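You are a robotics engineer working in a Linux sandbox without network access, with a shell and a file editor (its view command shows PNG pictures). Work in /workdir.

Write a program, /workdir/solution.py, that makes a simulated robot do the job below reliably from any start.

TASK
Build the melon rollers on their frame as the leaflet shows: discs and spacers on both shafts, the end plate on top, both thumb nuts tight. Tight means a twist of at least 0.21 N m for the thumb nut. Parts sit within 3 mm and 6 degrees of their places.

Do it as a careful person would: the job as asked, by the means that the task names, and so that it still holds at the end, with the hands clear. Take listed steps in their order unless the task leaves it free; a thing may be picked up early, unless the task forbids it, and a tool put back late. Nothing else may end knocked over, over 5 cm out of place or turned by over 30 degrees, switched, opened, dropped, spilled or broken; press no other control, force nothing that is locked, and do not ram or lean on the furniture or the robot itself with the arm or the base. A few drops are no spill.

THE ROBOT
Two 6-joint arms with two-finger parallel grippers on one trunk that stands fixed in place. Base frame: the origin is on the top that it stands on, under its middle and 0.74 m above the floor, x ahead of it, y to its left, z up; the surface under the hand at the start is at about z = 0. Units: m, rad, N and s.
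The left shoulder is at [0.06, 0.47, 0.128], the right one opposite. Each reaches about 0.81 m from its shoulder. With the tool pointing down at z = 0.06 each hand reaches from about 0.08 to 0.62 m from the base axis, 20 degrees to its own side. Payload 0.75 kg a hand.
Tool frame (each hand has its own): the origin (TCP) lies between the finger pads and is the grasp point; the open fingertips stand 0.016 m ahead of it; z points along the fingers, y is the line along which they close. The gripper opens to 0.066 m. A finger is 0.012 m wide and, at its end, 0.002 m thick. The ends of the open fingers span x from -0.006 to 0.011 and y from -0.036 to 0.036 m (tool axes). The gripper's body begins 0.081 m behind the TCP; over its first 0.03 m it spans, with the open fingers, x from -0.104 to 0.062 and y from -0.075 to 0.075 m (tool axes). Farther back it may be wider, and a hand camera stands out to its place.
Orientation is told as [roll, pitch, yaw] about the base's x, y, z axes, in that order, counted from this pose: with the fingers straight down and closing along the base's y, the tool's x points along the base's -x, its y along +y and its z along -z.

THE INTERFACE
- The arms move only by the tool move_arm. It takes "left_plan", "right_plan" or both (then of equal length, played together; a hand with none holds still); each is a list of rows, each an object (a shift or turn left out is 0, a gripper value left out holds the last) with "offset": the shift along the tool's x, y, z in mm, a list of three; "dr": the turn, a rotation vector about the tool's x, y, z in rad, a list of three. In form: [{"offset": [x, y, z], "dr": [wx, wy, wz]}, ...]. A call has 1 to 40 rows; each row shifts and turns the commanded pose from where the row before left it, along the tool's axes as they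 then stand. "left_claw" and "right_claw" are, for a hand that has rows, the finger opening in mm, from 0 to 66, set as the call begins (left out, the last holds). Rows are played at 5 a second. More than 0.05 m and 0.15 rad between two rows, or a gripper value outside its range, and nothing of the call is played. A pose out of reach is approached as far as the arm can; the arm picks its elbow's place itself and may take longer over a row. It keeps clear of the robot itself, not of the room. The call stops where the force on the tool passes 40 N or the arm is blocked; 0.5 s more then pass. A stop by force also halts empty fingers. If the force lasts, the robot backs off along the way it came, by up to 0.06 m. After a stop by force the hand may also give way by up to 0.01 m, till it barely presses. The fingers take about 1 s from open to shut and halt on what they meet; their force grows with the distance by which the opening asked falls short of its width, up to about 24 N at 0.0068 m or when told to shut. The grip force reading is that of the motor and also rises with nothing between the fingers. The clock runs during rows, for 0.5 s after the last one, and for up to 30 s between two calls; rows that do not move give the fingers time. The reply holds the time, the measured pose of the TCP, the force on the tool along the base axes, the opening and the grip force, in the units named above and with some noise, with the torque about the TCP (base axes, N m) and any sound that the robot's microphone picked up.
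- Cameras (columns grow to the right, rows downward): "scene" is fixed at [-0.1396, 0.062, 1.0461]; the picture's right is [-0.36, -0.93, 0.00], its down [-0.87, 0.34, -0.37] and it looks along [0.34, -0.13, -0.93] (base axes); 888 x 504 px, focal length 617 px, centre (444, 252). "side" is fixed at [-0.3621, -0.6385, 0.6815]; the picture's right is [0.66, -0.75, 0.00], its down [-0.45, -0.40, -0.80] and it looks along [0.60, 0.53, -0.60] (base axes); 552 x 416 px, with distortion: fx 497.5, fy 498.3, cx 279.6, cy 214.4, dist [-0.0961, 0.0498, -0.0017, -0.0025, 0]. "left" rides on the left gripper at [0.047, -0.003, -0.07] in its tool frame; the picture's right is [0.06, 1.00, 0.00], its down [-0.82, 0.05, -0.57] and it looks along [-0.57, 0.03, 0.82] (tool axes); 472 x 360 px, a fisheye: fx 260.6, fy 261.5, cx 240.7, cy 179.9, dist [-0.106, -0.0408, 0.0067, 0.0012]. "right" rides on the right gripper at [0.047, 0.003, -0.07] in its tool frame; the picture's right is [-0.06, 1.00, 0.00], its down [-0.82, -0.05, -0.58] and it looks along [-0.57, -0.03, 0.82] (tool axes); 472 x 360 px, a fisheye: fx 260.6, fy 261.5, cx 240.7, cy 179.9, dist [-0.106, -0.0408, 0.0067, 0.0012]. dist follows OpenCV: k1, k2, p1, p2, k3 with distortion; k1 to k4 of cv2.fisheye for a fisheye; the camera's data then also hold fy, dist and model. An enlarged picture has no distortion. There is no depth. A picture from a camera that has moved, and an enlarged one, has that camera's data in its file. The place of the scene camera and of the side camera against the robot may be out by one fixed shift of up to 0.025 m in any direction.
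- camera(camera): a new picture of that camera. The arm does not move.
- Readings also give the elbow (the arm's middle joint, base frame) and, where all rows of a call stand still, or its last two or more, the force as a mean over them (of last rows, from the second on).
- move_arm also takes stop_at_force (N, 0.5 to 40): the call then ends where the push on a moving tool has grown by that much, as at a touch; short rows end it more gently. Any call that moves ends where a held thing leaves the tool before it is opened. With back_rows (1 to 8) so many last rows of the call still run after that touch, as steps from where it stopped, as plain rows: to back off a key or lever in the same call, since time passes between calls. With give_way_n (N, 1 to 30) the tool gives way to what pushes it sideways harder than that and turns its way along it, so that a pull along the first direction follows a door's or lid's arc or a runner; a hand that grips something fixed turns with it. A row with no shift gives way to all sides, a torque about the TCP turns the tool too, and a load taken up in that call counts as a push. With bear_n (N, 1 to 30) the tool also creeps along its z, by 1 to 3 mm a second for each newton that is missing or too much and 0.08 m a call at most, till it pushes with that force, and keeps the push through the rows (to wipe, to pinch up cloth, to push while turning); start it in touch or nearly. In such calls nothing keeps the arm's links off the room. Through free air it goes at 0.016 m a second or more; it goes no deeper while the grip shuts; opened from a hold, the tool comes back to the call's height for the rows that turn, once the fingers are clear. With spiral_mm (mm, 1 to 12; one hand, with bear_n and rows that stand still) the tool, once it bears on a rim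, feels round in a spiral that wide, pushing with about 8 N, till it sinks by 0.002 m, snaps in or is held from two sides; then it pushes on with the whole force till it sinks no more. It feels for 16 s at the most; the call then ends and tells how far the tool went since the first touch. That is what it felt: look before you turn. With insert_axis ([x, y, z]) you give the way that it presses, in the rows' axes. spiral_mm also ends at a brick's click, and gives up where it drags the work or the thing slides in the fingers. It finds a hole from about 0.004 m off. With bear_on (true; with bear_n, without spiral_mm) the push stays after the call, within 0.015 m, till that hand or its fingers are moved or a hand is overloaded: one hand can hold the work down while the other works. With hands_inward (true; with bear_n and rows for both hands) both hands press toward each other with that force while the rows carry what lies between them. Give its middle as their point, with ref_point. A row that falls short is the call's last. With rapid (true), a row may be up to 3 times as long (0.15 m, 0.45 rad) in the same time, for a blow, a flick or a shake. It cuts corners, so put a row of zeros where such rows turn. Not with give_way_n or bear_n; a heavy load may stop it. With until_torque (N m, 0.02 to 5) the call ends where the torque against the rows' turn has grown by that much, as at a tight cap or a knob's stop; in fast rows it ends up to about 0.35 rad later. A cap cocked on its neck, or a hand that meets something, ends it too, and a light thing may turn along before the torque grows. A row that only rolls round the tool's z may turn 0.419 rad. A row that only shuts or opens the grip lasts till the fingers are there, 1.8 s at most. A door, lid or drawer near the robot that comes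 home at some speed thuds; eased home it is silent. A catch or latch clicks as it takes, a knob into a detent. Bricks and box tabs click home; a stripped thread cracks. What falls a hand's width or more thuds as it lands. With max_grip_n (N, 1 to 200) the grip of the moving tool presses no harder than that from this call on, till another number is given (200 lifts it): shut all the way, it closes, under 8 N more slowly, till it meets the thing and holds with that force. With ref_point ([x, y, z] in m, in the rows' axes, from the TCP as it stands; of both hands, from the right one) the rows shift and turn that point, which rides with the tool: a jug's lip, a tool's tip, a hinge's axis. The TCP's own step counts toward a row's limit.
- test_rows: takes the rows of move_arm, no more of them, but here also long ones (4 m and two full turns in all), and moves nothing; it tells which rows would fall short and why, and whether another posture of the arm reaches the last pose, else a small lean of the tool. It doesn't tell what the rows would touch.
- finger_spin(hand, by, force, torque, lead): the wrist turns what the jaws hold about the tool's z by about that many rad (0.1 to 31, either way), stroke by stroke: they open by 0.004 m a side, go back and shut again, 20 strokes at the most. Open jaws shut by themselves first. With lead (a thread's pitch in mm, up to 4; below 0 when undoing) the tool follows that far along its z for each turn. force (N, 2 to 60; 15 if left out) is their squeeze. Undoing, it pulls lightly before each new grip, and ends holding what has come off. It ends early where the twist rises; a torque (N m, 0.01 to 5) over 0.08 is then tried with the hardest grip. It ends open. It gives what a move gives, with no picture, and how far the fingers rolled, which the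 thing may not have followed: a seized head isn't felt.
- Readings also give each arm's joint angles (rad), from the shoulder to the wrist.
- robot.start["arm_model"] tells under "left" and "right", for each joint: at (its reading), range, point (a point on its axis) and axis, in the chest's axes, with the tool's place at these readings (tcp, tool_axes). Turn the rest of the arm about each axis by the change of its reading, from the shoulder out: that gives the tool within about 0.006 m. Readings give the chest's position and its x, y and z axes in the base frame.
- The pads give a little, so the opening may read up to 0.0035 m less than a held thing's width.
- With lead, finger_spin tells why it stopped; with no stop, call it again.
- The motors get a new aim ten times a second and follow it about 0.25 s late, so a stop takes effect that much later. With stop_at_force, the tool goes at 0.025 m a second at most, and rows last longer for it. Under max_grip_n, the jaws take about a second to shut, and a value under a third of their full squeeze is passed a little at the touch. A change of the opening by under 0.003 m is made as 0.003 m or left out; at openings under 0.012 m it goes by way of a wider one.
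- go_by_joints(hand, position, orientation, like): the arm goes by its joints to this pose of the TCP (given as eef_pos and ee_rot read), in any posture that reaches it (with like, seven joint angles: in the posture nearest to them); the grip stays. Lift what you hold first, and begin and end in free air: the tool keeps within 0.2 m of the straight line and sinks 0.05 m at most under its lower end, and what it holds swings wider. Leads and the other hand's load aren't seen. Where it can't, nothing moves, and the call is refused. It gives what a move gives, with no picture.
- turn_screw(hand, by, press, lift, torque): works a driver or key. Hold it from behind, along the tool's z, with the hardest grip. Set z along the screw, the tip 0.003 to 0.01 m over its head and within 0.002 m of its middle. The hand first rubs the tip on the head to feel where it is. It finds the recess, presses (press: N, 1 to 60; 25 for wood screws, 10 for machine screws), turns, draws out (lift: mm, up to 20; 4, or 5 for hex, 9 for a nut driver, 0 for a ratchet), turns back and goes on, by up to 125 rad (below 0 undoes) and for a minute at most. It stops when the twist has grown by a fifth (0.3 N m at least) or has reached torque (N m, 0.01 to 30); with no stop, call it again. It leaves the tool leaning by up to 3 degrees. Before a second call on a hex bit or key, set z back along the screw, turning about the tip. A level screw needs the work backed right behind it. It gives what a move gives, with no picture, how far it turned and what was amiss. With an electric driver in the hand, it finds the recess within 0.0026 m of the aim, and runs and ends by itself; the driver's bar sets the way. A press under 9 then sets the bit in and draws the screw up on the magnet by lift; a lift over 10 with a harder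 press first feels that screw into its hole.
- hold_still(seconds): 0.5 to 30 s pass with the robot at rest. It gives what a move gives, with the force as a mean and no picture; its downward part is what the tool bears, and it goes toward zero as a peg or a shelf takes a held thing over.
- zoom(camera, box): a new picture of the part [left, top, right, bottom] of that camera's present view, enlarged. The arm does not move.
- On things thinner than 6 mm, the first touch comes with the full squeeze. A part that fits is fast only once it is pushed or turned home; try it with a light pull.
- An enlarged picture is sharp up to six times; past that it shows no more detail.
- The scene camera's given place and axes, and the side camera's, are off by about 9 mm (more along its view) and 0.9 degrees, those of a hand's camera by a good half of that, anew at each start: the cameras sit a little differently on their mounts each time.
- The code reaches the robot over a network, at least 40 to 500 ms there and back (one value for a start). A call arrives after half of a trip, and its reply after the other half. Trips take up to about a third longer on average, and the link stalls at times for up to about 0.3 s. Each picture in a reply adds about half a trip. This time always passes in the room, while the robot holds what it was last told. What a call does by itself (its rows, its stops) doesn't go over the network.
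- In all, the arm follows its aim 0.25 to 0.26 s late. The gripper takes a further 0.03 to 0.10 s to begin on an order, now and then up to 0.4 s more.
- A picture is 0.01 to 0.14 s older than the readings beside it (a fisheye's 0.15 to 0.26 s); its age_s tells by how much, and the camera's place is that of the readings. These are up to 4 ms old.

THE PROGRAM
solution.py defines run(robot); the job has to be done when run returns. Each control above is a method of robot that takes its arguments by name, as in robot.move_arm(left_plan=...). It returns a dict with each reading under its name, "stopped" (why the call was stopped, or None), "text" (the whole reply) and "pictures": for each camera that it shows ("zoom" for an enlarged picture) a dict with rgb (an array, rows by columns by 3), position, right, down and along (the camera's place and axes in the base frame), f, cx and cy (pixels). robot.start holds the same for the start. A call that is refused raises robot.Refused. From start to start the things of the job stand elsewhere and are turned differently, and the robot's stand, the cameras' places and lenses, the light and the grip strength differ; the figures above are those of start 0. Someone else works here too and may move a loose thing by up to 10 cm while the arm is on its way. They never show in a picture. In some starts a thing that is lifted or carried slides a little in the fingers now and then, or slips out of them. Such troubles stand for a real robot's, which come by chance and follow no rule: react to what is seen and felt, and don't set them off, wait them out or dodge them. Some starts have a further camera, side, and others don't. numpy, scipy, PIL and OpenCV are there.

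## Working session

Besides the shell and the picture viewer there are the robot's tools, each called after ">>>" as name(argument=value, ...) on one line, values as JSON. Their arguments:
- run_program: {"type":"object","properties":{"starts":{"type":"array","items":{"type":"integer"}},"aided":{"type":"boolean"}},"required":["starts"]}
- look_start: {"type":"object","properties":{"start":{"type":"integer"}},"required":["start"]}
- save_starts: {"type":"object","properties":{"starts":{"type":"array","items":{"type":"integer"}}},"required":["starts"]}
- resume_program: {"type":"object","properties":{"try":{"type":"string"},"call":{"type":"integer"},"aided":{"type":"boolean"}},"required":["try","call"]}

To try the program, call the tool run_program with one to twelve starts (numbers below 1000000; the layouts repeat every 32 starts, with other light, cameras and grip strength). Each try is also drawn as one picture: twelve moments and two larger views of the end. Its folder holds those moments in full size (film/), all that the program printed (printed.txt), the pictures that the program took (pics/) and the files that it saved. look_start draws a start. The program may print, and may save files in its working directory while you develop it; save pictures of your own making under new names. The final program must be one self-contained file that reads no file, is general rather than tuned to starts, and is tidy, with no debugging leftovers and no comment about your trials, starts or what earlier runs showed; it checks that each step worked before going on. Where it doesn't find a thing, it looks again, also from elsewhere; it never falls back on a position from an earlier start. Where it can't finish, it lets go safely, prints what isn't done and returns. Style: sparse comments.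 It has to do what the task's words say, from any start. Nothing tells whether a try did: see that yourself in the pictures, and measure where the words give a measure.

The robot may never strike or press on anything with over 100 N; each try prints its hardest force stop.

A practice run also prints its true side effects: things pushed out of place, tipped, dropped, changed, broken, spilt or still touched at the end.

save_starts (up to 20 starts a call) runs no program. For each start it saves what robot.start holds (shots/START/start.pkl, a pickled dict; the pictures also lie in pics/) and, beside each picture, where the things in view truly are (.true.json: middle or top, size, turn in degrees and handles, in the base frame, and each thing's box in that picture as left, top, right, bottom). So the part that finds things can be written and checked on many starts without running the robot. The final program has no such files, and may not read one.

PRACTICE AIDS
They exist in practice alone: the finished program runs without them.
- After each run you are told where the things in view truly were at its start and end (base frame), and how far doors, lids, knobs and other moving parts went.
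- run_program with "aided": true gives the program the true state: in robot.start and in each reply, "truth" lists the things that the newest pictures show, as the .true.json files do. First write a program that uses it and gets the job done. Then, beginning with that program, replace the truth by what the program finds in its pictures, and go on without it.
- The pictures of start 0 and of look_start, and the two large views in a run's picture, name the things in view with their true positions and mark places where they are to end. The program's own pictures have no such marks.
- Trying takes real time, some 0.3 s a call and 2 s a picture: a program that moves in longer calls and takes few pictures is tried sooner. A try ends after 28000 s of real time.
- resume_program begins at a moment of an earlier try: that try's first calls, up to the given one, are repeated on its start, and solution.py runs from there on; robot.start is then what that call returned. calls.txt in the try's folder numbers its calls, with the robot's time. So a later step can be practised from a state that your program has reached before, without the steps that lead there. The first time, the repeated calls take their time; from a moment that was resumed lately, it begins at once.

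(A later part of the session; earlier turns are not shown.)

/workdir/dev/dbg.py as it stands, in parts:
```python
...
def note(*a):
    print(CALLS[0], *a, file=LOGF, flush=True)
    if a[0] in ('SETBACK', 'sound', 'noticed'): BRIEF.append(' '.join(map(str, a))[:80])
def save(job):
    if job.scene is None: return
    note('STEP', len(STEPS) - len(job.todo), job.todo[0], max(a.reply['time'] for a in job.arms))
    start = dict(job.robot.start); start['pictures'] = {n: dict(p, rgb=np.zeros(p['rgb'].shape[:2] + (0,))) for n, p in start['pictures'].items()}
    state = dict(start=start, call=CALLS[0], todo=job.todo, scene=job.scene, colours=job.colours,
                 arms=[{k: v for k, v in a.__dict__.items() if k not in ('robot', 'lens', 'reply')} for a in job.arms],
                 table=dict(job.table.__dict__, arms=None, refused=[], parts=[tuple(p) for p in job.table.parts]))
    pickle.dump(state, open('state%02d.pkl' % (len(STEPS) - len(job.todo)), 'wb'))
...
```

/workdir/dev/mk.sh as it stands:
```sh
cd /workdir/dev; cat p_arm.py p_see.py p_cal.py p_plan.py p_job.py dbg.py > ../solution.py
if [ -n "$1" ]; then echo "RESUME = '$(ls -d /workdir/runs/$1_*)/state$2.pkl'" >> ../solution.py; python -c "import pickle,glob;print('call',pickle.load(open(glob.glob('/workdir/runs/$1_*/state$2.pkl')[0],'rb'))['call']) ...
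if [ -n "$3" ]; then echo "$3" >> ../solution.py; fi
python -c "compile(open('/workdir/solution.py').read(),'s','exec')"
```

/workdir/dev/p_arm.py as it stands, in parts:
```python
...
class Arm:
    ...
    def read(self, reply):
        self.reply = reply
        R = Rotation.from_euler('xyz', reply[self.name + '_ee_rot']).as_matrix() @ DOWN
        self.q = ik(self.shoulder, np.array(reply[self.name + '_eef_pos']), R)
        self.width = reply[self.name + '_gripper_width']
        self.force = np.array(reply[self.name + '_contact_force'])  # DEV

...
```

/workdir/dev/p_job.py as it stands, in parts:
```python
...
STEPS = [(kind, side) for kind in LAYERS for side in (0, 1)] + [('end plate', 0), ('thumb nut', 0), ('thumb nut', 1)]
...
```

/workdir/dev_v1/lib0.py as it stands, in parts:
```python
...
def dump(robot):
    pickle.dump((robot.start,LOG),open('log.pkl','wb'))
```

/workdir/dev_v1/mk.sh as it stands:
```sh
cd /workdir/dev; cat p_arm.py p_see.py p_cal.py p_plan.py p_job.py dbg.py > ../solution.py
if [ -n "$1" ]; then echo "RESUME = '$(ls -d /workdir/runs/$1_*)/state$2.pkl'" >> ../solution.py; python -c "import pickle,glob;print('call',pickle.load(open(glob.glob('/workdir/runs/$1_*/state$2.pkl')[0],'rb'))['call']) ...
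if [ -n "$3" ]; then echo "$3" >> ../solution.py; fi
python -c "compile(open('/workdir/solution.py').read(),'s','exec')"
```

>>> run_program(starts=[8,27,33,34,35,37])

```text
start 8: the program crashed; ended at 230 s after 112 calls; force stops 0; side effects: none; picture: runs/025_start8/film.png
truly, at the start (base frame, m): large disc middle [0.33, -0.09, 0.009], turned 30.0 degrees; large disc middle [0.23, 0.284, 0.009], turned -177.0 degrees; medium disc middle [0.23, -0.473, 0.009], turned -44.0 degrees; medium disc middle [0.102, 0.181, 0.009], turned 62.0 degrees; small disc middle [0.199, 0.177, 0.009], turned 16.0 degrees; small disc middle [0.151, -0.176, 0.009], turned 149.0 degrees; spacer sleeve middle [0.351, 0.228, 0.01], turned -150.0 degrees; spacer sleeve middle [0.108, 0.305, 0.01], turned -6.0 degrees; small disc middle [0.341, -0.224, 0.009], turned -34.0 degrees; small disc middle [0.346, 0.031, 0.009], turned -48.0 degrees; medium disc middle [-0.105, 0.042, 0.009], turned 155.0 degrees; medium disc middle [0.225, -0.344, 0.009], turned 167.0 degrees; large disc middle [0.153, 0.106, 0.009], turned -80.0 degrees; large disc middle [0.056, -0.314, 0.009], turned -19.0 degrees; end plate middle [0.222, -0.022, 0.006], turned 76.0 degrees; thumb nut middle [0.322, 0.125, 0.009], turned 77.0 degrees
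truly, at the end (base frame, m): large disc middle [0.33, -0.09, 0.009], turned 30.0 degrees; large disc middle [0.23, 0.284, 0.009], turned -177.0 degrees; medium disc middle [0.23, -0.473, 0.009], turned -44.0 degrees; medium disc middle [0.102, 0.181, 0.009], turned 62.0 degrees; small disc middle [0.199, 0.177, 0.009], turned 16.0 degrees; small disc middle [0.151, -0.176, 0.009], turned 149.0 degrees; spacer sleeve middle [0.351, 0.228, 0.01], turned -150.0 degrees; spacer sleeve middle [0.108, 0.305, 0.01], turned -6.0 degrees; small disc middle [0.341, -0.224, 0.009], turned -34.0 degrees; small disc middle [0.346, 0.031, 0.009], turned -48.0 degrees; medium disc middle [-0.105, 0.042, 0.009], turned 155.0 degrees; medium disc middle [0.225, -0.344, 0.009], turned 167.0 degrees; large disc middle [0.153, 0.106, 0.009], turned -80.0 degrees; large disc middle [0.124, -0.095, 0.021], turned -26.0 degrees; end plate middle [0.222, -0.022, 0.006], turned 76.0 degrees; thumb nut middle [0.322, 0.125, 0.009], turned 77.0 degrees
Traceback (most recent call last):
  File "solution.py", line 1232, in run
    job.build()
    ~~~~~~~~~^^
  File "solution.py", line 1212, in build
    save(self)  # DEV
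    ~~~~^^^^^^
  File "solution.py", line 1269, in save
    pickle.dump(state, open('state%02d.pkl' % (len(STEPS) - len(job.todo)), 'wb'))
    ~~~~~~~~~~~^^^^^^^^^^^^^^^^^^^^^^^^^^^^^^^^^^^^^^^^^^^^^^^^^^^^^^^^^^^^^^^^^^^
_pickle.PicklingError: Can't pickle <class '<run_path>.Prism'>: import of module '<run_path>' failed

start 27: the program crashed; ended at 213 s after 111 calls; force stops 0; side effects: none; picture: runs/025_start27/film.png
truly, at the start (base frame, m): large disc middle [0.122, -0.171, 0.009], turned 19.0 degrees; large disc middle [0.285, 0.188, 0.009], turned -111.0 degrees; medium disc middle [0.264, -0.33, 0.009], turned -111.0 degrees; medium disc middle [0.07, 0.161, 0.009], turned 7.0 degrees; small disc middle [0.353, 0.275, 0.009], turned 147.0 degrees; small disc middle [0.595, -0.206, 0.009], turned -14.0 degrees; spacer sleeve middle [0.504, 0.36, 0.01], turned -155.0 degrees; spacer sleeve middle [0.512, 0.262, 0.01], turned -113.0 degrees; small disc middle [0.418, -0.157, 0.009], turned 123.0 degrees; small disc middle [0.404, -0.269, 0.009], turned 105.0 degrees; medium disc middle [0.194, 0.256, 0.009], turned 163.0 degrees; medium disc middle [0.192, -0.043, 0.009], turned -115.0 degrees; large disc middle [0.442, 0.143, 0.009], turned 42.0 degrees; large disc middle [0.373, -0.458, 0.009], turned -81.0 degrees; end plate middle [0.403, -0.001, 0.006], turned -90.0 degrees; thumb nut middle [0.338, 0.381, 0.009], turned -130.0 degrees
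truly, at the end (base frame, m): large disc middle [0.275, -0.045, 0.021], turned -1.0 degrees; large disc middle [0.285, 0.188, 0.009], turned -111.0 degrees; medium disc middle [0.264, -0.33, 0.009], turned -111.0 degrees; medium disc middle [0.07, 0.161, 0.009], turned 7.0 degrees; small disc middle [0.353, 0.275, 0.009], turned 147.0 degrees; small disc middle [0.595, -0.206, 0.009], turned -14.0 degrees; spacer sleeve middle [0.504, 0.36, 0.01], turned -155.0 degrees; spacer sleeve middle [0.512, 0.262, 0.01], turned -113.0 degrees; small disc middle [0.418, -0.157, 0.009], turned 123.0 degrees; small disc middle [0.404, -0.269, 0.009], turned 105.0 degrees; medium disc middle [0.194, 0.256, 0.009], turned 163.0 degrees; medium disc middle [0.192, -0.043, 0.009], turned -115.0 degrees; large disc middle [0.442, 0.143, 0.009], turned 42.0 degrees; large disc middle [0.373, -0.458, 0.009], turned -81.0 degrees; end plate middle [0.403, -0.001, 0.006], turned -90.0 degrees; thumb nut middle [0.338, 0.381, 0.009], turned -130.0 degrees
Traceback (most recent call last):
  File "solution.py", line 1232, in run
    job.build()
    ~~~~~~~~~^^
  File "solution.py", line 1212, in build
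    save(self)  # DEV
    ~~~~^^^^^^
  File "solution.py", line 1269, in save
    pickle.dump(state, open('state%02d.pkl' % (len(STEPS) - len(job.todo)), 'wb'))
    ~~~~~~~~~~~^^^^^^^^^^^^^^^^^^^^^^^^^^^^^^^^^^^^^^^^^^^^^^^^^^^^^^^^^^^^^^^^^^^
_pickle.PicklingError: Can't pickle <class '<run_path>.Prism'>: import of module '<run_path>' failed

start 33: the program crashed; ended at 222 s after 113 calls; force stops 0; side effects: none; picture: runs/025_start33/film.png
truly, at the start (base frame, m): large disc middle [0.351, -0.216, 0.009], turned -160.0 degrees; large disc middle [0.098, 0.08, 0.009], turned 72.0 degrees; medium disc middle [0.147, -0.284, 0.009], turned -140.0 degrees; medium disc middle [0.428, 0.269, 0.009], turned 22.0 degrees; small disc middle [0.399, 0.06, 0.009], turned -180.0 degrees; small disc middle [0.254, -0.292, 0.009], turned 139.0 degrees; spacer sleeve middle [0.305, 0.281, 0.01], turned -53.0 degrees; spacer sleeve middle [0.209, 0.273, 0.01], turned -176.0 degrees; small disc middle [0.301, -0.09, 0.009], turned 78.0 degrees; small disc middle [0.171, -0.185, 0.009], turned -21.0 degrees; medium disc middle [0.11, 0.283, 0.009], turned -61.0 degrees; medium disc middle [0.211, -0.425, 0.009], turned -149.0 degrees; large disc middle [0.191, 0.37, 0.009], turned 23.0 degrees; large disc middle [0.355, -0.423, 0.009], turned 70.0 degrees; end plate middle [0.287, 0.156, 0.006], turned -94.0 degrees; thumb nut middle [0.447, -0.019, 0.009], turned 27.0 degrees
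truly, at the end (base frame, m): large disc middle [0.225, -0.094, 0.021], turned -138.0 degrees; large disc middle [0.098, 0.08, 0.009], turned 72.0 degrees; medium disc middle [0.147, -0.284, 0.009], turned -140.0 degrees; medium disc middle [0.428, 0.269, 0.009], turned 22.0 degrees; small disc middle [0.399, 0.06, 0.009], turned -180.0 degrees; small disc middle [0.254, -0.292, 0.009], turned 139.0 degrees; spacer sleeve middle [0.305, 0.281, 0.01], turned -53.0 degrees; spacer sleeve middle [0.209, 0.273, 0.01], turned -176.0 degrees; small disc middle [0.301, -0.09, 0.009], turned 78.0 degrees; small disc middle [0.171, -0.185, 0.009], turned -21.0 degrees; medium disc middle [0.11, 0.283, 0.009], turned -61.0 degrees; medium disc middle [0.211, -0.425, 0.009], turned -149.0 degrees; large disc middle [0.191, 0.37, 0.009], turned 23.0 degrees; large disc middle [0.355, -0.423, 0.009], turned 70.0 degrees; end plate middle [0.287, 0.156, 0.006], turned -94.0 degrees; thumb nut middle [0.447, -0.019, 0.009], turned 27.0 degrees
Traceback (most recent call last):
  File "solution.py", line 1232, in run
    job.build()
    ~~~~~~~~~^^
  File "solution.py", line 1212, in build
    save(self)  # DEV
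    ~~~~^^^^^^
  File "solution.py", line 1269, in save
    pickle.dump(state, open('state%02d.pkl' % (len(STEPS) - len(job.todo)), 'wb'))
    ~~~~~~~~~~~^^^^^^^^^^^^^^^^^^^^^^^^^^^^^^^^^^^^^^^^^^^^^^^^^^^^^^^^^^^^^^^^^^^
_pickle.PicklingError: Can't pickle <class '<run_path>.Prism'>: import of module '<run_path>' failed

start 34: the program crashed; ended at 202 s after 112 calls; force stops 0; side effects: none; picture: runs/025_start34/film.png
truly, at the start (base frame, m): large disc middle [0.409, -0.089, 0.009], turned -130.0 degrees; large disc middle [0.377, 0.399, 0.009], turned -109.0 degrees; medium disc middle [0.232, -0.099, 0.009], turned -90.0 degrees; medium disc middle [0.464, 0.333, 0.009], turned 27.0 degrees; small disc middle [0.327, 0.019, 0.009], turned -96.0 degrees; small disc middle [0.23, -0.235, 0.009], turned -53.0 degrees; spacer sleeve middle [0.032, 0.239, 0.01], turned -41.0 degrees; spacer sleeve middle [0.213, 0.49, 0.01], turned -97.0 degrees; small disc middle [0.146, -0.066, 0.009], turned -9.0 degrees; small disc middle [0.132, 0.134, 0.009], turned -37.0 degrees; medium disc middle [0.259, 0.279, 0.009], turned 148.0 degrees; medium disc middle [0.308, -0.188, 0.009], turned 38.0 degrees; large disc middle [0.232, 0.426, 0.009], turned 94.0 degrees; large disc middle [0.119, 0.024, 0.009], turned 127.0 degrees; end plate middle [0.359, 0.146, 0.006], turned -108.0 degrees; thumb nut middle [0.449, 0.183, 0.009], turned 103.0 degrees
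truly, at the end (base frame, m): large disc middle [0.409, -0.089, 0.009], turned -130.0 degrees; large disc middle [0.377, 0.399, 0.009], turned -109.0 degrees; medium disc middle [0.232, -0.099, 0.009], turned -90.0 degrees; medium disc middle [0.464, 0.333, 0.009], turned 27.0 degrees; small disc middle [0.327, 0.019, 0.009], turned -96.0 degrees; small disc middle [0.23, -0.235, 0.009], turned -53.0 degrees; spacer sleeve middle [0.032, 0.239, 0.01], turned -41.0 degrees; spacer sleeve middle [0.213, 0.49, 0.01], turned -97.0 degrees; small disc middle [0.146, -0.066, 0.009], turned -9.0 degrees; small disc middle [0.132, 0.134, 0.009], turned -37.0 degrees; medium disc middle [0.259, 0.279, 0.009], turned 148.0 degrees; medium disc middle [0.308, -0.188, 0.009], turned 38.0 degrees; large disc middle [0.225, 0.056, 0.021], turned 37.0 degrees; large disc middle [0.119, 0.024, 0.009], turned 127.0 degrees; end plate middle [0.359, 0.146, 0.006], turned -108.0 degrees; thumb nut middle [0.449, 0.183, 0.009], turned 103.0 degrees
Traceback (most recent call last):
  File "solution.py", line 1232, in run
    job.build()
    ~~~~~~~~~^^
  File "solution.py", line 1212, in build
    save(self)  # DEV
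    ~~~~^^^^^^
  File "solution.py", line 1269, in save
    pickle.dump(state, open('state%02d.pkl' % (len(STEPS) - len(job.todo)), 'wb'))
    ~~~~~~~~~~~^^^^^^^^^^^^^^^^^^^^^^^^^^^^^^^^^^^^^^^^^^^^^^^^^^^^^^^^^^^^^^^^^^^
_pickle.PicklingError: Can't pickle <class '<run_path>.Prism'>: import of module '<run_path>' failed

start 35: the program crashed; ended at 238 s after 121 calls; force stops 0; side effects: none; picture: runs/025_start35/film.png
truly, at the start (base frame, m): large disc middle [0.356, -0.377, 0.009], turned -159.0 degrees; large disc middle [0.314, 0.27, 0.009], turned 130.0 degrees; medium disc middle [0.171, -0.257, 0.009], turned 126.0 degrees; medium disc middle [0.202, 0.411, 0.009], turned -96.0 degrees; small disc middle [0.287, -0.026, 0.009], turned -89.0 degrees; small disc middle [0.322, -0.231, 0.009], turned 151.0 degrees; spacer sleeve middle [0.121, 0.088, 0.01], turned 77.0 degrees; spacer sleeve middle [0.414, 0.195, 0.01], turned -121.0 degrees; small disc middle [0.146, -0.369, 0.009], turned -146.0 degrees; small disc middle [0.208, -0.502, 0.009], turned 170.0 degrees; medium disc middle [0.358, 0.369, 0.009], turned 50.0 degrees; medium disc middle [0.369, -0.167, 0.009], turned 176.0 degrees; large disc middle [0.17, 0.254, 0.009], turned 34.0 degrees; large disc middle [0.133, -0.14, 0.009], turned -34.0 degrees; end plate middle [0.42, -0.017, 0.006], turned 78.0 degrees; thumb nut middle [0.468, 0.201, 0.009], turned -85.0 degrees
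truly, at the end (base frame, m): large disc middle [0.225, -0.094, 0.021], turned -110.0 degrees; large disc middle [0.314, 0.27, 0.009], turned 130.0 degrees; medium disc middle [0.171, -0.257, 0.009], turned 126.0 degrees; medium disc middle [0.202, 0.411, 0.009], turned -96.0 degrees; small disc middle [0.349, 0.012, 0.009], turned -90.0 degrees; small disc middle [0.322, -0.231, 0.009], turned 151.0 degrees; spacer sleeve middle [0.121, 0.088, 0.01], turned 77.0 degrees; spacer sleeve middle [0.414, 0.195, 0.01], turned -121.0 degrees; small disc middle [0.146, -0.369, 0.009], turned -146.0 degrees; small disc middle [0.208, -0.502, 0.009], turned 170.0 degrees; medium disc middle [0.358, 0.369, 0.009], turned 50.0 degrees; medium disc middle [0.369, -0.167, 0.009], turned 176.0 degrees; large disc middle [0.17, 0.254, 0.009], turned 34.0 degrees; large disc middle [0.133, -0.14, 0.009], turned -34.0 degrees; end plate middle [0.42, -0.017, 0.006], turned 78.0 degrees; thumb nut middle [0.468, 0.201, 0.009], turned -85.0 degrees
Traceback (most recent call last):
  File "solution.py", line 1232, in run
    job.build()
    ~~~~~~~~~^^
  File "solution.py", line 1212, in build
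    save(self)  # DEV
    ~~~~^^^^^^
  File "solution.py", line 1269, in save
    pickle.dump(state, open('state%02d.pkl' % (len(STEPS) - len(job.todo)), 'wb'))
    ~~~~~~~~~~~^^^^^^^^^^^^^^^^^^^^^^^^^^^^^^^^^^^^^^^^^^^^^^^^^^^^^^^^^^^^^^^^^^^
_pickle.PicklingError: Can't pickle <class '<run_path>.Prism'>: import of module '<run_path>' failed

start 37: the program crashed; ended at 205 s after 113 calls; force stops 0; side effects: none; picture: runs/025_start37/film.png
truly, at the start (base frame, m): large disc middle [0.014, -0.269, 0.009], turned 5.0 degrees; large disc middle [0.355, 0.301, 0.009], turned 28.0 degrees; medium disc middle [0.292, -0.404, 0.009], turned 27.0 degrees; medium disc middle [0.119, 0.142, 0.009], turned 131.0 degrees; small disc middle [0.306, -0.102, 0.009], turned -52.0 degrees; small disc middle [0.347, -0.331, 0.009], turned 146.0 degrees; spacer sleeve middle [0.393, 0.127, 0.01], turned 18.0 degrees; spacer sleeve middle [0.06, -0.062, 0.01], turned 143.0 degrees; small disc middle [0.382, -0.035, 0.009], turned 124.0 degrees; small disc middle [0.384, -0.118, 0.009], turned 105.0 degrees; medium disc middle [0.087, 0.224, 0.009], turned 13.0 degrees; medium disc middle [0.205, -0.144, 0.009], turned -116.0 degrees; large disc middle [0.283, 0.202, 0.009], turned 157.0 degrees; large disc middle [0.153, -0.285, 0.009], turned -98.0 degrees; end plate middle [0.273, 0.026, 0.006], turned -75.0 degrees; thumb nut middle [0.22, 0.345, 0.009], turned 9.0 degrees
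truly, at the end (base frame, m): large disc middle [0.014, -0.269, 0.009], turned 5.0 degrees; large disc middle [0.355, 0.301, 0.009], turned 28.0 degrees; medium disc middle [0.292, -0.404, 0.009], turned 27.0 degrees; medium disc middle [0.119, 0.142, 0.009], turned 131.0 degrees; small disc middle [0.306, -0.102, 0.009], turned -52.0 degrees; small disc middle [0.347, -0.331, 0.009], turned 146.0 degrees; spacer sleeve middle [0.393, 0.127, 0.01], turned 18.0 degrees; spacer sleeve middle [0.06, -0.062, 0.01], turned 143.0 degrees; small disc middle [0.382, -0.035, 0.009], turned 124.0 degrees; small disc middle [0.384, -0.118, 0.009], turned 105.0 degrees; medium disc middle [0.087, 0.224, 0.009], turned 13.0 degrees; medium disc middle [0.205, -0.144, 0.009], turned -116.0 degrees; large disc middle [0.283, 0.202, 0.009], turned 157.0 degrees; large disc middle [0.175, -0.045, 0.021], turned -82.0 degrees; end plate middle [0.273, 0.026, 0.006], turned -75.0 degrees; thumb nut middle [0.22, 0.345, 0.009], turned 9.0 degrees
Traceback (most recent call last):
  File "solution.py", line 1232, in run
    job.build()
    ~~~~~~~~~^^
  File "solution.py", line 1212, in build
    save(self)  # DEV
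    ~~~~^^^^^^
  File "solution.py", line 1269, in save
    pickle.dump(state, open('state%02d.pkl' % (len(STEPS) - len(job.todo)), 'wb'))
    ~~~~~~~~~~~^^^^^^^^^^^^^^^^^^^^^^^^^^^^^^^^^^^^^^^^^^^^^^^^^^^^^^^^^^^^^^^^^^^
_pickle.PicklingError: Can't pickle <class '<run_path>.Prism'>: import of module '<run_path>' failed
```

```bash
cd /workdir; python - <<'E'
s=open('dev/dbg.py').read()
s=s.replace("table=dict(job.table.__dict__, arms=None, refused=[], parts=[tuple(p) for p in job.table.parts]))","table=dict({k: v for k, v in job.table.__dict__.items() if k != 'robot'}, arms=None, refused=[], jig=tuple(job.table.jig), parts=[tuple(p) for p in job.table.parts]))")
s=s.replace("    pickle.dump(state, open('state%02d.pkl' % (len(STEPS) - len(job.todo)), 'wb'))","    try: pickle.dump(state, open('state%02d.pkl' % (len(STEPS) - len(job.todo)), 'wb'))\n    except Exception as e: note('SETBACK pickle', e)")
open('dev/dbg.py','w').write(s)
E
sed -i 's#runs/\$1_\*#runs/$1*#g' dev/mk.sh; bash dev/mk.sh; grep -v creep runs/025_start35/log.txt | cut -c1-170 | grep -v map; grep -c creep runs/025*/log.txt
```

```text
80 cal 102 12 [ 0.2 -0.1  0.  -3.  -1.  -1.6] [ 0.2  0.2 -0.2 -2.7  2.6 -3.7] 0.51
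80 frame 0.73674583 [ 0.2 -0.1  0. ] 90.0
80 pick 148.6 small disc right [283.9 -30.5  17. ] lean -10 cost 2.6
87 close [-6.6 -5.5 -0.1] 0.1
90 noticed small disc [345.4   5.8  17. ] 1.427299210377992
90 SETBACK 182.2 the part is no longer there
90 pick 182.2 large disc right [ 348.8 -382.    17. ] lean 0 cost 0.0
97 close [-0.3 -0.6  0.5] 0.9
99 at [-0.4  0.5 -0.7] [1.6 0.2 0.5]
100 grip 0.0472 26.8
104 stub 0 [-1.   0.3  0.1] 0.77
105 held large disc [ 0.9 -0.3 -1.9] [ 0.3 -0.1  0. ] 0.85
108 lower [0. 0. 0.] [ -0.7  -0.2 -10.2] [-2.8 -5.4 -3.9]
114 lower [0. 0. 0.] [ 0.4 -0.6 -9.2] [ 0.5 -0.3 -2.4]
115 down [ 0.7 -0.5  0.4] [4.1 6.8 1.7]
120 seated large disc 0 [ 0.6 -0.5  0.1] [-0.  0. -0.] 0.84 ['large disc']
120 STEP 1 ('large disc', 1) 233.5
runs/025_start27/log.txt:20
runs/025_start33/log.txt:15
runs/025_start34/log.txt:14
runs/025_start35/log.txt:8
runs/025_start37/log.txt:15
runs/025_start8/log.txt:19
```

>>> run_program(starts=[8,27,33,34,35,37])

```text
start 8: the program ran to its end; ended at 1405 s after 832 calls; force stops 15, the hardest at 57 N; side effects: roll plate is still touched; roll nut b is still touched; picture: runs/026_start8/film.png
truly, at the start (base frame, m): large disc middle [0.33, -0.09, 0.009], turned 30.0 degrees; large disc middle [0.23, 0.284, 0.009], turned -177.0 degrees; medium disc middle [0.23, -0.473, 0.009], turned -44.0 degrees; medium disc middle [0.102, 0.181, 0.009], turned 62.0 degrees; small disc middle [0.199, 0.177, 0.009], turned 16.0 degrees; small disc middle [0.151, -0.176, 0.009], turned 149.0 degrees; spacer sleeve middle [0.351, 0.228, 0.01], turned -150.0 degrees; spacer sleeve middle [0.108, 0.305, 0.01], turned -6.0 degrees; small disc middle [0.341, -0.224, 0.009], turned -34.0 degrees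; small disc middle [0.346, 0.031, 0.009], turned -48.0 degrees; medium disc middle [-0.105, 0.042, 0.009], turned 155.0 degrees; medium disc middle [0.225, -0.344, 0.009], turned 167.0 degrees; large disc middle [0.153, 0.106, 0.009], turned -80.0 degrees; large disc middle [0.056, -0.314, 0.009], turned -19.0 degrees; end plate middle [0.222, -0.022, 0.006], turned 76.0 degrees; thumb nut middle [0.322, 0.125, 0.009], turned 77.0 degrees
truly, at the end (base frame, m): large disc middle [0.242, -0.095, 0.125], turned 96.0 degrees; large disc middle [0.193, -0.023, 0.021], turned -176.0 degrees; medium disc middle [0.242, -0.096, 0.037], turned 69.0 degrees; medium disc middle [0.192, -0.024, 0.037], turned 108.0 degrees; small disc middle [0.192, -0.023, 0.054], turned 26.0 degrees; small disc middle [0.242, -0.095, 0.091], turned -174.0 degrees; spacer sleeve middle [0.192, -0.023, 0.073], turned -154.0 degrees; spacer sleeve middle [0.242, -0.096, 0.073], turned 107.0 degrees; small disc middle [0.242, -0.096, 0.054], turned 42.0 degrees; small disc middle [0.192, -0.023, 0.091], turned -44.0 degrees; medium disc middle [0.192, -0.023, 0.108], turned -106.0 degrees; medium disc middle [0.242, -0.095, 0.108], turned -116.0 degrees; large disc middle [0.192, -0.023, 0.125], turned -54.0 degrees; large disc middle [0.242, -0.096, 0.021], turned 9.0 degrees; end plate middle [0.217, -0.059, 0.142], turned 125.0 degrees; thumb nut middle [0.322, 0.125, 0.009], turned 77.0 degrees
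Stopped: the thumb nut would not go on. Not done: thumb nut (shaft 1), thumb nut (shaft 2)
time 1405.1 left 2 w 5 (right hand): the force on the tool passed its l|SETBACK 1332.1 stopped in row 5 (right hand): the force on the tool passed its l|SETBACK 1339.6 stopped in row 5 (right hand): the force on the tool passed its l|SETBACK 1346.9 stopped in row 5 (right hand): the force on the tool passed its l|SETBACK 1354.2 stopped in row 5 (right hand): the force on the tool passed its l|SETBACK 1361.5 stopped in row 5 (right hand): the force on the tool passed its l|SETBACK 1369.0 stopped in row 5 (right hand): the force on the tool passed its l|SETBACK 1376.3 stopped in row 5 (right hand): the force on the tool passed its l|SETBACK 1383.4 stopped in row 5 (right hand): the force on the tool passed its l

start 27: the program ran to its end; ended at 1580 s after 924 calls; force stops 0; side effects: none; picture: runs/026_start27/film.png
truly, at the start (base frame, m): large disc middle [0.122, -0.171, 0.009], turned 19.0 degrees; large disc middle [0.285, 0.188, 0.009], turned -111.0 degrees; medium disc middle [0.264, -0.33, 0.009], turned -111.0 degrees; medium disc middle [0.07, 0.161, 0.009], turned 7.0 degrees; small disc middle [0.353, 0.275, 0.009], turned 147.0 degrees; small disc middle [0.595, -0.206, 0.009], turned -14.0 degrees; spacer sleeve middle [0.504, 0.36, 0.01], turned -155.0 degrees; spacer sleeve middle [0.512, 0.262, 0.01], turned -113.0 degrees; small disc middle [0.418, -0.157, 0.009], turned 123.0 degrees; small disc middle [0.404, -0.269, 0.009], turned 105.0 degrees; medium disc middle [0.194, 0.256, 0.009], turned 163.0 degrees; medium disc middle [0.192, -0.043, 0.009], turned -115.0 degrees; large disc middle [0.442, 0.143, 0.009], turned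 42.0 degrees; large disc middle [0.373, -0.458, 0.009], turned -81.0 degrees; end plate middle [0.403, -0.001, 0.006], turned -90.0 degrees; thumb nut middle [0.338, 0.381, 0.009], turned -130.0 degrees
truly, at the end (base frame, m): large disc middle [0.274, -0.044, 0.021], turned -2.0 degrees; large disc middle [0.275, 0.044, 0.125], turned -122.0 degrees; medium disc middle [0.274, -0.044, 0.037], turned -81.0 degrees; medium disc middle [0.275, 0.044, 0.108], turned 28.0 degrees; small disc middle [0.275, 0.044, 0.054], turned 119.0 degrees; small disc middle [0.275, 0.044, 0.091], turned 46.0 degrees; spacer sleeve middle [0.275, 0.044, 0.073], turned 155.0 degrees; spacer sleeve middle [0.274, -0.044, 0.073], turned -174.0 degrees; small disc middle [0.274, -0.045, 0.091], turned 141.0 degrees; small disc middle [0.275, -0.044, 0.054], turned 135.0 degrees; medium disc middle [0.275, 0.044, 0.037], turned 155.0 degrees; medium disc middle [0.275, -0.045, 0.108], turned -126.0 degrees; large disc middle [0.276, 0.043, 0.021], turned 17.0 degrees; large disc middle [0.274, -0.044, 0.125], turned -17.0 degrees; end plate middle [0.275, -0.001, 0.142], turned 89.0 degrees; thumb nut middle [0.275, 0.044, 0.156], turned -116.0 degrees
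time 1580.2 left 0

start 33: the program ran to its end; ended at 2552 s after 1607 calls; force stops 0; side effects: none; picture: runs/026_start33/film.png
truly, at the start (base frame, m): large disc middle [0.351, -0.216, 0.009], turned -160.0 degrees; large disc middle [0.098, 0.08, 0.009], turned 72.0 degrees; medium disc middle [0.147, -0.284, 0.009], turned -140.0 degrees; medium disc middle [0.428, 0.269, 0.009], turned 22.0 degrees; small disc middle [0.399, 0.06, 0.009], turned -180.0 degrees; small disc middle [0.254, -0.292, 0.009], turned 139.0 degrees; spacer sleeve middle [0.305, 0.281, 0.01], turned -53.0 degrees; spacer sleeve middle [0.209, 0.273, 0.01], turned -176.0 degrees; small disc middle [0.301, -0.09, 0.009], turned 78.0 degrees; small disc middle [0.171, -0.185, 0.009], turned -21.0 degrees; medium disc middle [0.11, 0.283, 0.009], turned -61.0 degrees; medium disc middle [0.211, -0.425, 0.009], turned -149.0 degrees; large disc middle [0.191, 0.37, 0.009], turned 23.0 degrees; large disc middle [0.355, -0.423, 0.009], turned 70.0 degrees; end plate middle [0.287, 0.156, 0.006], turned -94.0 degrees; thumb nut middle [0.447, -0.019, 0.009], turned 27.0 degrees
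truly, at the end (base frame, m): large disc middle [0.225, -0.093, 0.021], turned -135.0 degrees; large disc middle [0.225, -0.006, 0.125], turned 54.0 degrees; medium disc middle [0.225, -0.093, 0.037], turned -165.0 degrees; medium disc middle [0.226, -0.005, 0.037], turned 7.0 degrees; small disc middle [0.226, -0.005, 0.054], turned -176.0 degrees; small disc middle [0.226, -0.094, 0.054], turned 165.0 degrees; spacer sleeve middle [0.225, -0.005, 0.073], turned -124.0 degrees; spacer sleeve middle [0.225, -0.094, 0.073], turned 133.0 degrees; small disc middle [0.225, -0.006, 0.091], turned 97.0 degrees; small disc middle [0.225, -0.093, 0.091], turned -29.0 degrees; medium disc middle [0.225, -0.006, 0.108], turned -82.0 degrees; medium disc middle [0.225, -0.093, 0.108], turned -101.0 degrees; large disc middle [0.225, -0.005, 0.021], turned -46.0 degrees; large disc middle [0.225, -0.093, 0.125], turned 119.0 degrees; end plate middle [0.226, -0.049, 0.142], turned -90.0 degrees; thumb nut middle [0.226, -0.005, 0.156], turned 21.0 degrees
time 2551.7 left 0 noticed medium disc [  92.5 -210.7   17. ] 0.7162666203325366|SETBACK 286.9 the part is no longer there|SETBACK 1026.8 stopped in row 5 (left hand): the held thing left the tool; the c|noticed end plate [289.6 159.5  12. ] 2.464737521651309|SETBACK 1756.3 the nut does not draw tight

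start 34: the program ran to its end; ended at 1457 s after 921 calls; force stops 0; side effects: none; picture: runs/026_start34/film.png
truly, at the start (base frame, m): large disc middle [0.409, -0.089, 0.009], turned -130.0 degrees; large disc middle [0.377, 0.399, 0.009], turned -109.0 degrees; medium disc middle [0.232, -0.099, 0.009], turned -90.0 degrees; medium disc middle [0.464, 0.333, 0.009], turned 27.0 degrees; small disc middle [0.327, 0.019, 0.009], turned -96.0 degrees; small disc middle [0.23, -0.235, 0.009], turned -53.0 degrees; spacer sleeve middle [0.032, 0.239, 0.01], turned -41.0 degrees; spacer sleeve middle [0.213, 0.49, 0.01], turned -97.0 degrees; small disc middle [0.146, -0.066, 0.009], turned -9.0 degrees; small disc middle [0.132, 0.134, 0.009], turned -37.0 degrees; medium disc middle [0.259, 0.279, 0.009], turned 148.0 degrees; medium disc middle [0.308, -0.188, 0.009], turned 38.0 degrees; large disc middle [0.232, 0.426, 0.009], turned 94.0 degrees; large disc middle [0.119, 0.024, 0.009], turned 127.0 degrees; end plate middle [0.359, 0.146, 0.006], turned -108.0 degrees; thumb nut middle [0.449, 0.183, 0.009], turned 103.0 degrees
truly, at the end (base frame, m): large disc middle [0.225, 0.144, 0.125], turned -81.0 degrees; large disc middle [0.225, 0.144, 0.021], turned -164.0 degrees; medium disc middle [0.225, 0.056, 0.108], turned -72.0 degrees; medium disc middle [0.225, 0.144, 0.037], turned -15.0 degrees; small disc middle [0.226, 0.144, 0.054], turned -106.0 degrees; small disc middle [0.226, 0.144, 0.091], turned -13.0 degrees; spacer sleeve middle [0.225, 0.056, 0.073], turned -12.0 degrees; spacer sleeve middle [0.226, 0.144, 0.073], turned -167.0 degrees; small disc middle [0.225, 0.056, 0.091], turned 6.0 degrees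; small disc middle [0.225, 0.056, 0.054], turned -32.0 degrees; medium disc middle [0.224, 0.055, 0.037], turned 124.0 degrees; medium disc middle [0.225, 0.144, 0.108], turned 87.0 degrees; large disc middle [0.224, 0.055, 0.021], turned 34.0 degrees; large disc middle [0.225, 0.056, 0.125], turned 144.0 degrees; end plate middle [0.225, 0.1, 0.142], turned -91.0 degrees; thumb nut middle [0.225, 0.056, 0.156], turned 123.0 degrees
time 1457.0 left 0

start 35: the program ran to its end; ended at 1605 s after 905 calls; force stops 0; side effects: none; picture: runs/026_start35/film.png
truly, at the start (base frame, m): large disc middle [0.356, -0.377, 0.009], turned -159.0 degrees; large disc middle [0.314, 0.27, 0.009], turned 130.0 degrees; medium disc middle [0.171, -0.257, 0.009], turned 126.0 degrees; medium disc middle [0.202, 0.411, 0.009], turned -96.0 degrees; small disc middle [0.287, -0.026, 0.009], turned -89.0 degrees; small disc middle [0.322, -0.231, 0.009], turned 151.0 degrees; spacer sleeve middle [0.121, 0.088, 0.01], turned 77.0 degrees; spacer sleeve middle [0.414, 0.195, 0.01], turned -121.0 degrees; small disc middle [0.146, -0.369, 0.009], turned -146.0 degrees; small disc middle [0.208, -0.502, 0.009], turned 170.0 degrees; medium disc middle [0.358, 0.369, 0.009], turned 50.0 degrees; medium disc middle [0.369, -0.167, 0.009], turned 176.0 degrees; large disc middle [0.17, 0.254, 0.009], turned 34.0 degrees; large disc middle [0.133, -0.14, 0.009], turned -34.0 degrees; end plate middle [0.42, -0.017, 0.006], turned 78.0 degrees; thumb nut middle [0.468, 0.201, 0.009], turned -85.0 degrees
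truly, at the end (base frame, m): large disc middle [0.225, -0.095, 0.021], turned -110.0 degrees; large disc middle [0.225, -0.006, 0.125], turned 49.0 degrees; medium disc middle [0.224, -0.094, 0.108], turned 125.0 degrees; medium disc middle [0.226, -0.007, 0.108], turned -96.0 degrees; small disc middle [0.225, -0.095, 0.091], turned -131.0 degrees; small disc middle [0.225, -0.095, 0.054], turned 175.0 degrees; spacer sleeve middle [0.224, -0.095, 0.073], turned 56.0 degrees; spacer sleeve middle [0.226, -0.007, 0.073], turned -111.0 degrees; small disc middle [0.226, -0.007, 0.091], turned -135.0 degrees; small disc middle [0.226, -0.007, 0.054], turned -107.0 degrees; medium disc middle [0.226, -0.007, 0.037], turned -44.0 degrees; medium disc middle [0.225, -0.095, 0.037], turned -160.0 degrees; large disc middle [0.225, -0.006, 0.021], turned 65.0 degrees; large disc middle [0.224, -0.094, 0.125], turned -44.0 degrees; end plate middle [0.225, -0.051, 0.142], turned 89.0 degrees; thumb nut middle [0.225, -0.007, 0.156], turned -59.0 degrees
time 1604.9 left 0 noticed small disc [349.3   9.1  17. ] 1.277619201262114|SETBACK 180.0 the part is no longer there

start 37: the program ran to its end; ended at 1489 s after 965 calls; force stops 0; side effects: none; picture: runs/026_start37/film.png
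truly, at the start (base frame, m): large disc middle [0.014, -0.269, 0.009], turned 5.0 degrees; large disc middle [0.355, 0.301, 0.009], turned 28.0 degrees; medium disc middle [0.292, -0.404, 0.009], turned 27.0 degrees; medium disc middle [0.119, 0.142, 0.009], turned 131.0 degrees; small disc middle [0.306, -0.102, 0.009], turned -52.0 degrees; small disc middle [0.347, -0.331, 0.009], turned 146.0 degrees; spacer sleeve middle [0.393, 0.127, 0.01], turned 18.0 degrees; spacer sleeve middle [0.06, -0.062, 0.01], turned 143.0 degrees; small disc middle [0.382, -0.035, 0.009], turned 124.0 degrees; small disc middle [0.384, -0.118, 0.009], turned 105.0 degrees; medium disc middle [0.087, 0.224, 0.009], turned 13.0 degrees; medium disc middle [0.205, -0.144, 0.009], turned -116.0 degrees; large disc middle [0.283, 0.202, 0.009], turned 157.0 degrees; large disc middle [0.153, -0.285, 0.009], turned -98.0 degrees; end plate middle [0.273, 0.026, 0.006], turned -75.0 degrees; thumb nut middle [0.22, 0.345, 0.009], turned 9.0 degrees
truly, at the end (base frame, m): large disc middle [0.175, -0.045, 0.125], turned -25.0 degrees; large disc middle [0.175, 0.043, 0.125], turned -12.0 degrees; medium disc middle [0.175, -0.045, 0.037], turned 92.0 degrees; medium disc middle [0.175, 0.043, 0.108], turned 139.0 degrees; small disc middle [0.175, -0.045, 0.054], turned -29.0 degrees; small disc middle [0.175, 0.043, 0.054], turned -96.0 degrees; spacer sleeve middle [0.175, -0.045, 0.073], turned 57.0 degrees; spacer sleeve middle [0.176, 0.043, 0.073], turned -149.0 degrees; small disc middle [0.175, 0.043, 0.091], turned -125.0 degrees; small disc middle [0.175, -0.045, 0.091], turned 145.0 degrees; medium disc middle [0.175, 0.043, 0.037], turned 25.0 degrees; medium disc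 middle [0.175, -0.045, 0.108], turned -106.0 degrees; large disc middle [0.176, 0.043, 0.021], turned 128.0 degrees; large disc middle [0.175, -0.045, 0.021], turned -85.0 degrees; end plate middle [0.175, -0.001, 0.142], turned -90.0 degrees; thumb nut middle [0.175, 0.043, 0.156], turned 35.0 degrees
time 1488.8 left 0 SETBACK 665.3 stopped in row 5 (right hand): the held thing left the tool; the c|noticed small disc [366.3 -96.8  17. ] 1.6142206372187662|SETBACK 1095.1 stopped in row 5 (right hand): the held thing left the tool; the |noticed end plate [298.6 -23.1  12. ] 2.3539124921923276
```

```bash
cd /workdir; awk '/STEP 14/{f=1} f' runs/026_start8/log.txt | grep -v creep | grep -v -E " (close|at|grip) " | cut -c1-190 | head -42
```

```text
621 STEP 14 ('end plate', 0) 1099.7
621 pick 1099.7 end plate left [218.5 -24.   12. ] lean 36 cost 1.3
636 put [ 260. -120.   12.]
648 stub 0 [-0.2 -0.2  1.7] 0.73
649 stub 1 [-0.9 -3.7  1.2] 0.63
649 pick 1146.7 end plate right [ 260. -120.   12.] lean 0 cost 0.1
664 held end plate [ 1.  -0.3 -6. ] [ 0.1 -0.9  0.2] 0.56
669 lower [0. 0. 0.] [-0.3  0.1 -9.4] [-1.7 -5.5 -9.1]
670 down [-0.2  1.3  1. ] [0.9 8.7 4.4]
675 seated end plate 0 [-0.8  0.5  0.6] [-0.3 -0.4  0.3] 0.52 ['spacer', 'thumb nut']
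675 STEP 15 ('thumb nut', 0) 1186.3
675 pick 1186.3 thumb nut right [ -21.3 -298.7   17. ] lean 0 cost 0.0
690 stub 0 [ 0.5 -0.4  1.1] 0.49
691 held thumb nut [-0.8 -0.2  0.6] [ 0.1  0.4 -0. ] 0.61
697 lower [0. 0. 0.] [ 0.2  0.4 -2.6] [ 0.   4.4 14.3]
703 lower [0. 0. 0.] [ 0.4  0.1 -2.3] [-1.3  0.6  5.8]
709 lower [1.3 0.  0. ] [ 0.4  0.3 -2.5] [ 0.3  7.9 14.7]
713 lower [-0.6  1.1  0. ] [-0.2  0.1 -2.5] [ 0.1 -2.5  4.6]
717 lower [-0.6 -1.1  0. ] [-0.2 -0.  -2.2] [ 2.5 10.1 10.8]
721 lower [-1.3  0.   0. ] [-0.6 -0.1 -1.7] [ 0.3  6.2 11.3]
727 lower [ 0.6 -1.1  0. ] [-0.2 -0.1 -1.4] [-1.3  5.6 -4.3]
732 lower [0.6 1.1 0. ] [ 1.3  1.  -1. ] [0.  3.5 4.2]
735 lower [0. 0. 0.] [ 0.6  1.1 -0.9] [-0.3  6.1  3.8]
739 stub 0 [1.5 6.7 0. ] 0.17
740 stub 0 [-0.1 19.7  0. ] 0.26
740 SETBACK 1289.7 the shaft was not found
740 put [ 240. -100.   17.]
743 noticed thumb nut [337.8 -36.3  17. ] 0.9037244017484211
743 SETBACK 1296.6 something has moved
743 put [ 240. -100.   17.]
748 put [ 240. -100.   17.]
754 put [ 240. -100.   17.]
760 put [ 240. -100.   17.]
766 put [ 240. -100.   17.]
772 put [ 240. -100.   17.]
778 put [ 240. -100.   17.]
784 put [ 240. -100.   17.]
790 put [ 240. -100.   17.]
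796 put [ 240. -100.   17.]
802 put [ 240. -100.   17.]
808 put [ 240. -100.   17.]
814 put [ 240. -100.   17.]
```

View /workdir/runs/026_start8/film.png

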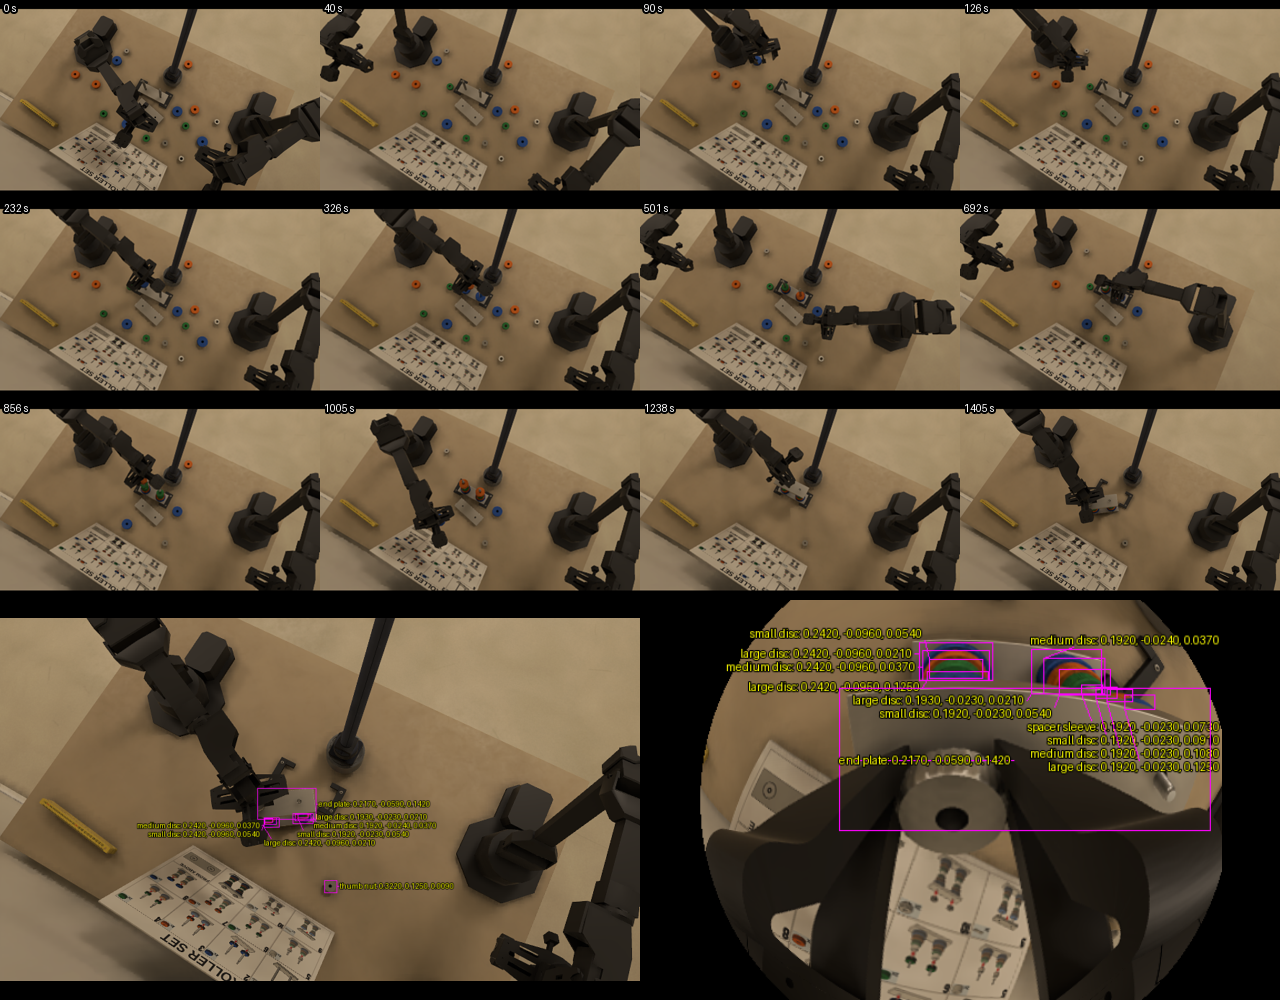

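```bash
cd /workdir; for s in 27 33 34 35 37; do echo == $s; awk '/STEP 15/{f=1} f' runs/026_start$s/log.txt | grep -E " (stub|held|lower|seated|SETBACK) " | cut -c1-110 | sed 's/thumb nut//' | head -24; done
```

```text
== 27
713 stub 0 [-1.2 -2.4  1.1] 0.79
714 held  [-0.1 -0.  -1.6] [-0.3 -0.5 -0. ] 0.85
720 lower [0. 0. 0.] [-0.2 -0.5  0.7] [0.4 1.7 4.8]
722 lower [0. 0. 0.] [-1.1 -0.5 -3.6] [ 4.4 10.4 11.2]
728 seated  0 [-0.7 -0.7  4. ] [ 0.2 -0.9 -0. ] 0.69 ['spacer', 'thumb nut']
814 seated  0 [ 0.2 -0.1 -2.8] [ 0.2 -0.5 -0. ] 0.65 ['spacer', 'thumb nut']
829 stub 1 [ 0.9 -0.   1.1] 0.68
830 held  [ 0.6  0.1 -2.1] [-0.  -0.3 -0. ] 0.57
834 lower [0. 0. 0.] [ 0.   0.4 -3.7] [ 4.4 -9.4 11.8]
840 seated  1 [-0.9  0.4  4.8] [ 0.4 -0.2  0. ] 0.66 ['spacer', 'thumb nut']
923 seated  1 [-1.1 -0.2 -2.3] [ 0.1 -0.5  0. ] 0.65 ['spacer', 'thumb nut']
== 33
678 stub 0 [-0.  -0.1 -0.1] 0.68
679 held  [ 0.2 -0.1 -1.6] [-0.2  0.5 -0. ] 0.79
682 lower [0. 0. 0.] [ 0.2  0.  -6. ] [ 4.5  7.8 11.6]
688 seated  0 [-0.1  0.3  2.4] [ 0.5 -0.7  0. ] 0.58 ['spacer', 'thumb nut']
1077 SETBACK 1756.3 the nut does not draw tight
1082 seated  0 [-1.4 -1.1 -4.9] [ 0.3 -0.9  0. ] 0.58 ['spacer', 'thumb nut']
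1235 seated  0 [-0.1  0.3 -4.3] [ 0.4 -0.4 -0. ] 0.57 ['spacer', 'thumb nut']
1272 stub 1 [ 0.5 -0.   0.2] 0.69
1273 held  [ 0.7 -0.1 -4.2] [-0.  3.  0.] 0.83
1279 lower [0. 0. 0.] [-0.1  0.3 -4.6] [-1.2 -1.6 -0.4]
1285 seated  1 [-0.4  0.3  2.2] [-0.2 -0.2  0. ] 0.59 ['spacer', 'thumb nut']
1606 seated  1 [-0.5  0.1 -4.8] [ 0.4 -0.1 -0. ] 0.57 ['spacer', 'thumb nut']
== 34
696 stub 0 [-0.9 -0.3  0.4] 0.63
697 held  [-0.4  0.1 -2.2] [-0.1  0.8  0. ] 0.58
703 lower [0. 0. 0.] [-0.4  0.1 -3.7] [ 2.3 -5.8  7.9]
709 seated  0 [0.7 0.3 3.7] [ 0.1 -0.3  0. ] 0.58 ['spacer', 'thumb nut']
797 seated  0 [ 0.8 -0.4 -3.4] [ 0.3 -0.4  0. ] 0.57 ['spacer', 'thumb nut']
839 stub 1 [-0.3 -1.4  0.2] 0.66
840 held  [0.1 0.1 0.4] [-0.1  0.3  0. ] 0.49
846 lower [0. 0. 0.] [-0.4  0.5 -4.5] [0.3 0.2 9. ]
852 seated  1 [0.5 1.  3.7] [ 0.  -0.1 -0. ] 0.6 ['spacer', 'thumb nut']
920 seated  1 [ 0.6  1.3 -3.6] [ 0.1 -0.3  0. ] 0.55 ['spacer', 'thumb nut']
== 35
747 stub 0 [-0.1 -0.1  0.3] 0.67
748 held  [ 0.1 -0.1 -3.1] [ 0.1  0.6 -0. ] 0.83
752 lower [0. 0. 0.] [ 0.7 -0.4 -4.5] [ 4.2  6.6 11. ]
758 seated  0 [ 0.3 -0.1  3. ] [ 0.4  0.1 -0. ] 0.63 ['spacer', 'thumb nut']
813 seated  0 [ 0.1 -0.2 -4.3] [ 0.1 -0.5 -0. ] 0.58 ['spacer', 'thumb nut']
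829 stub 1 [-0.2 -0.7  0.6] 0.59
830 held  [-0.2  0.  -1.2] [ 0.3 -0.3  0. ] 0.58
836 lower [0. 0. 0.] [ 0.1  0.6 -4.7] [-1.4  5.1 -2.5]
842 seated  1 [0.7 0.2 3.5] [ 0.4 -0.3  0. ] 0.65 ['spacer', 'thumb nut']
904 seated  1 [ 1.8 -0.1 -3.6] [ 0.5 -0.3  0. ] 0.59 ['spacer', 'thumb nut']
== 37
766 stub 0 [0.2 0.5 1.3] 0.71
767 held  [-1.3 -0.4  0.6] [ 0.5 -0.4  0. ] 0.78
772 lower [0. 0. 0.] [-0.5 -0.  -3.8] [0.2 4.1 6.4]
778 seated  0 [-0.6 -0.6  4.3] [ 1.  -1.8  0. ] 0.63 ['spacer', 'thumb nut']
840 seated  0 [-1.3 -0.4 -2. ] [ 0.9 -0.4 -0. ] 0.66 ['spacer', 'thumb nut']
858 stub 1 [-0.9  0.1 -0.1] 0.78
859 held  [ 0.8  0.1 -2.5] [ 0.5  0.1 -0. ] 0.56
865 lower [0. 0. 0.] [ 0.2  0.3 -5.4] [-0.9 -3.2  4.1]
871 seated  1 [-0.9 -0.3  2.7] [-0.3 -0.2 -0. ] 0.63 ['spacer', 'thumb nut']
964 seated  1 [-1.2  0.2 -4. ] [-0.  -0.7  0. ] 0.61 ['spacer', 'thumb nut']
```

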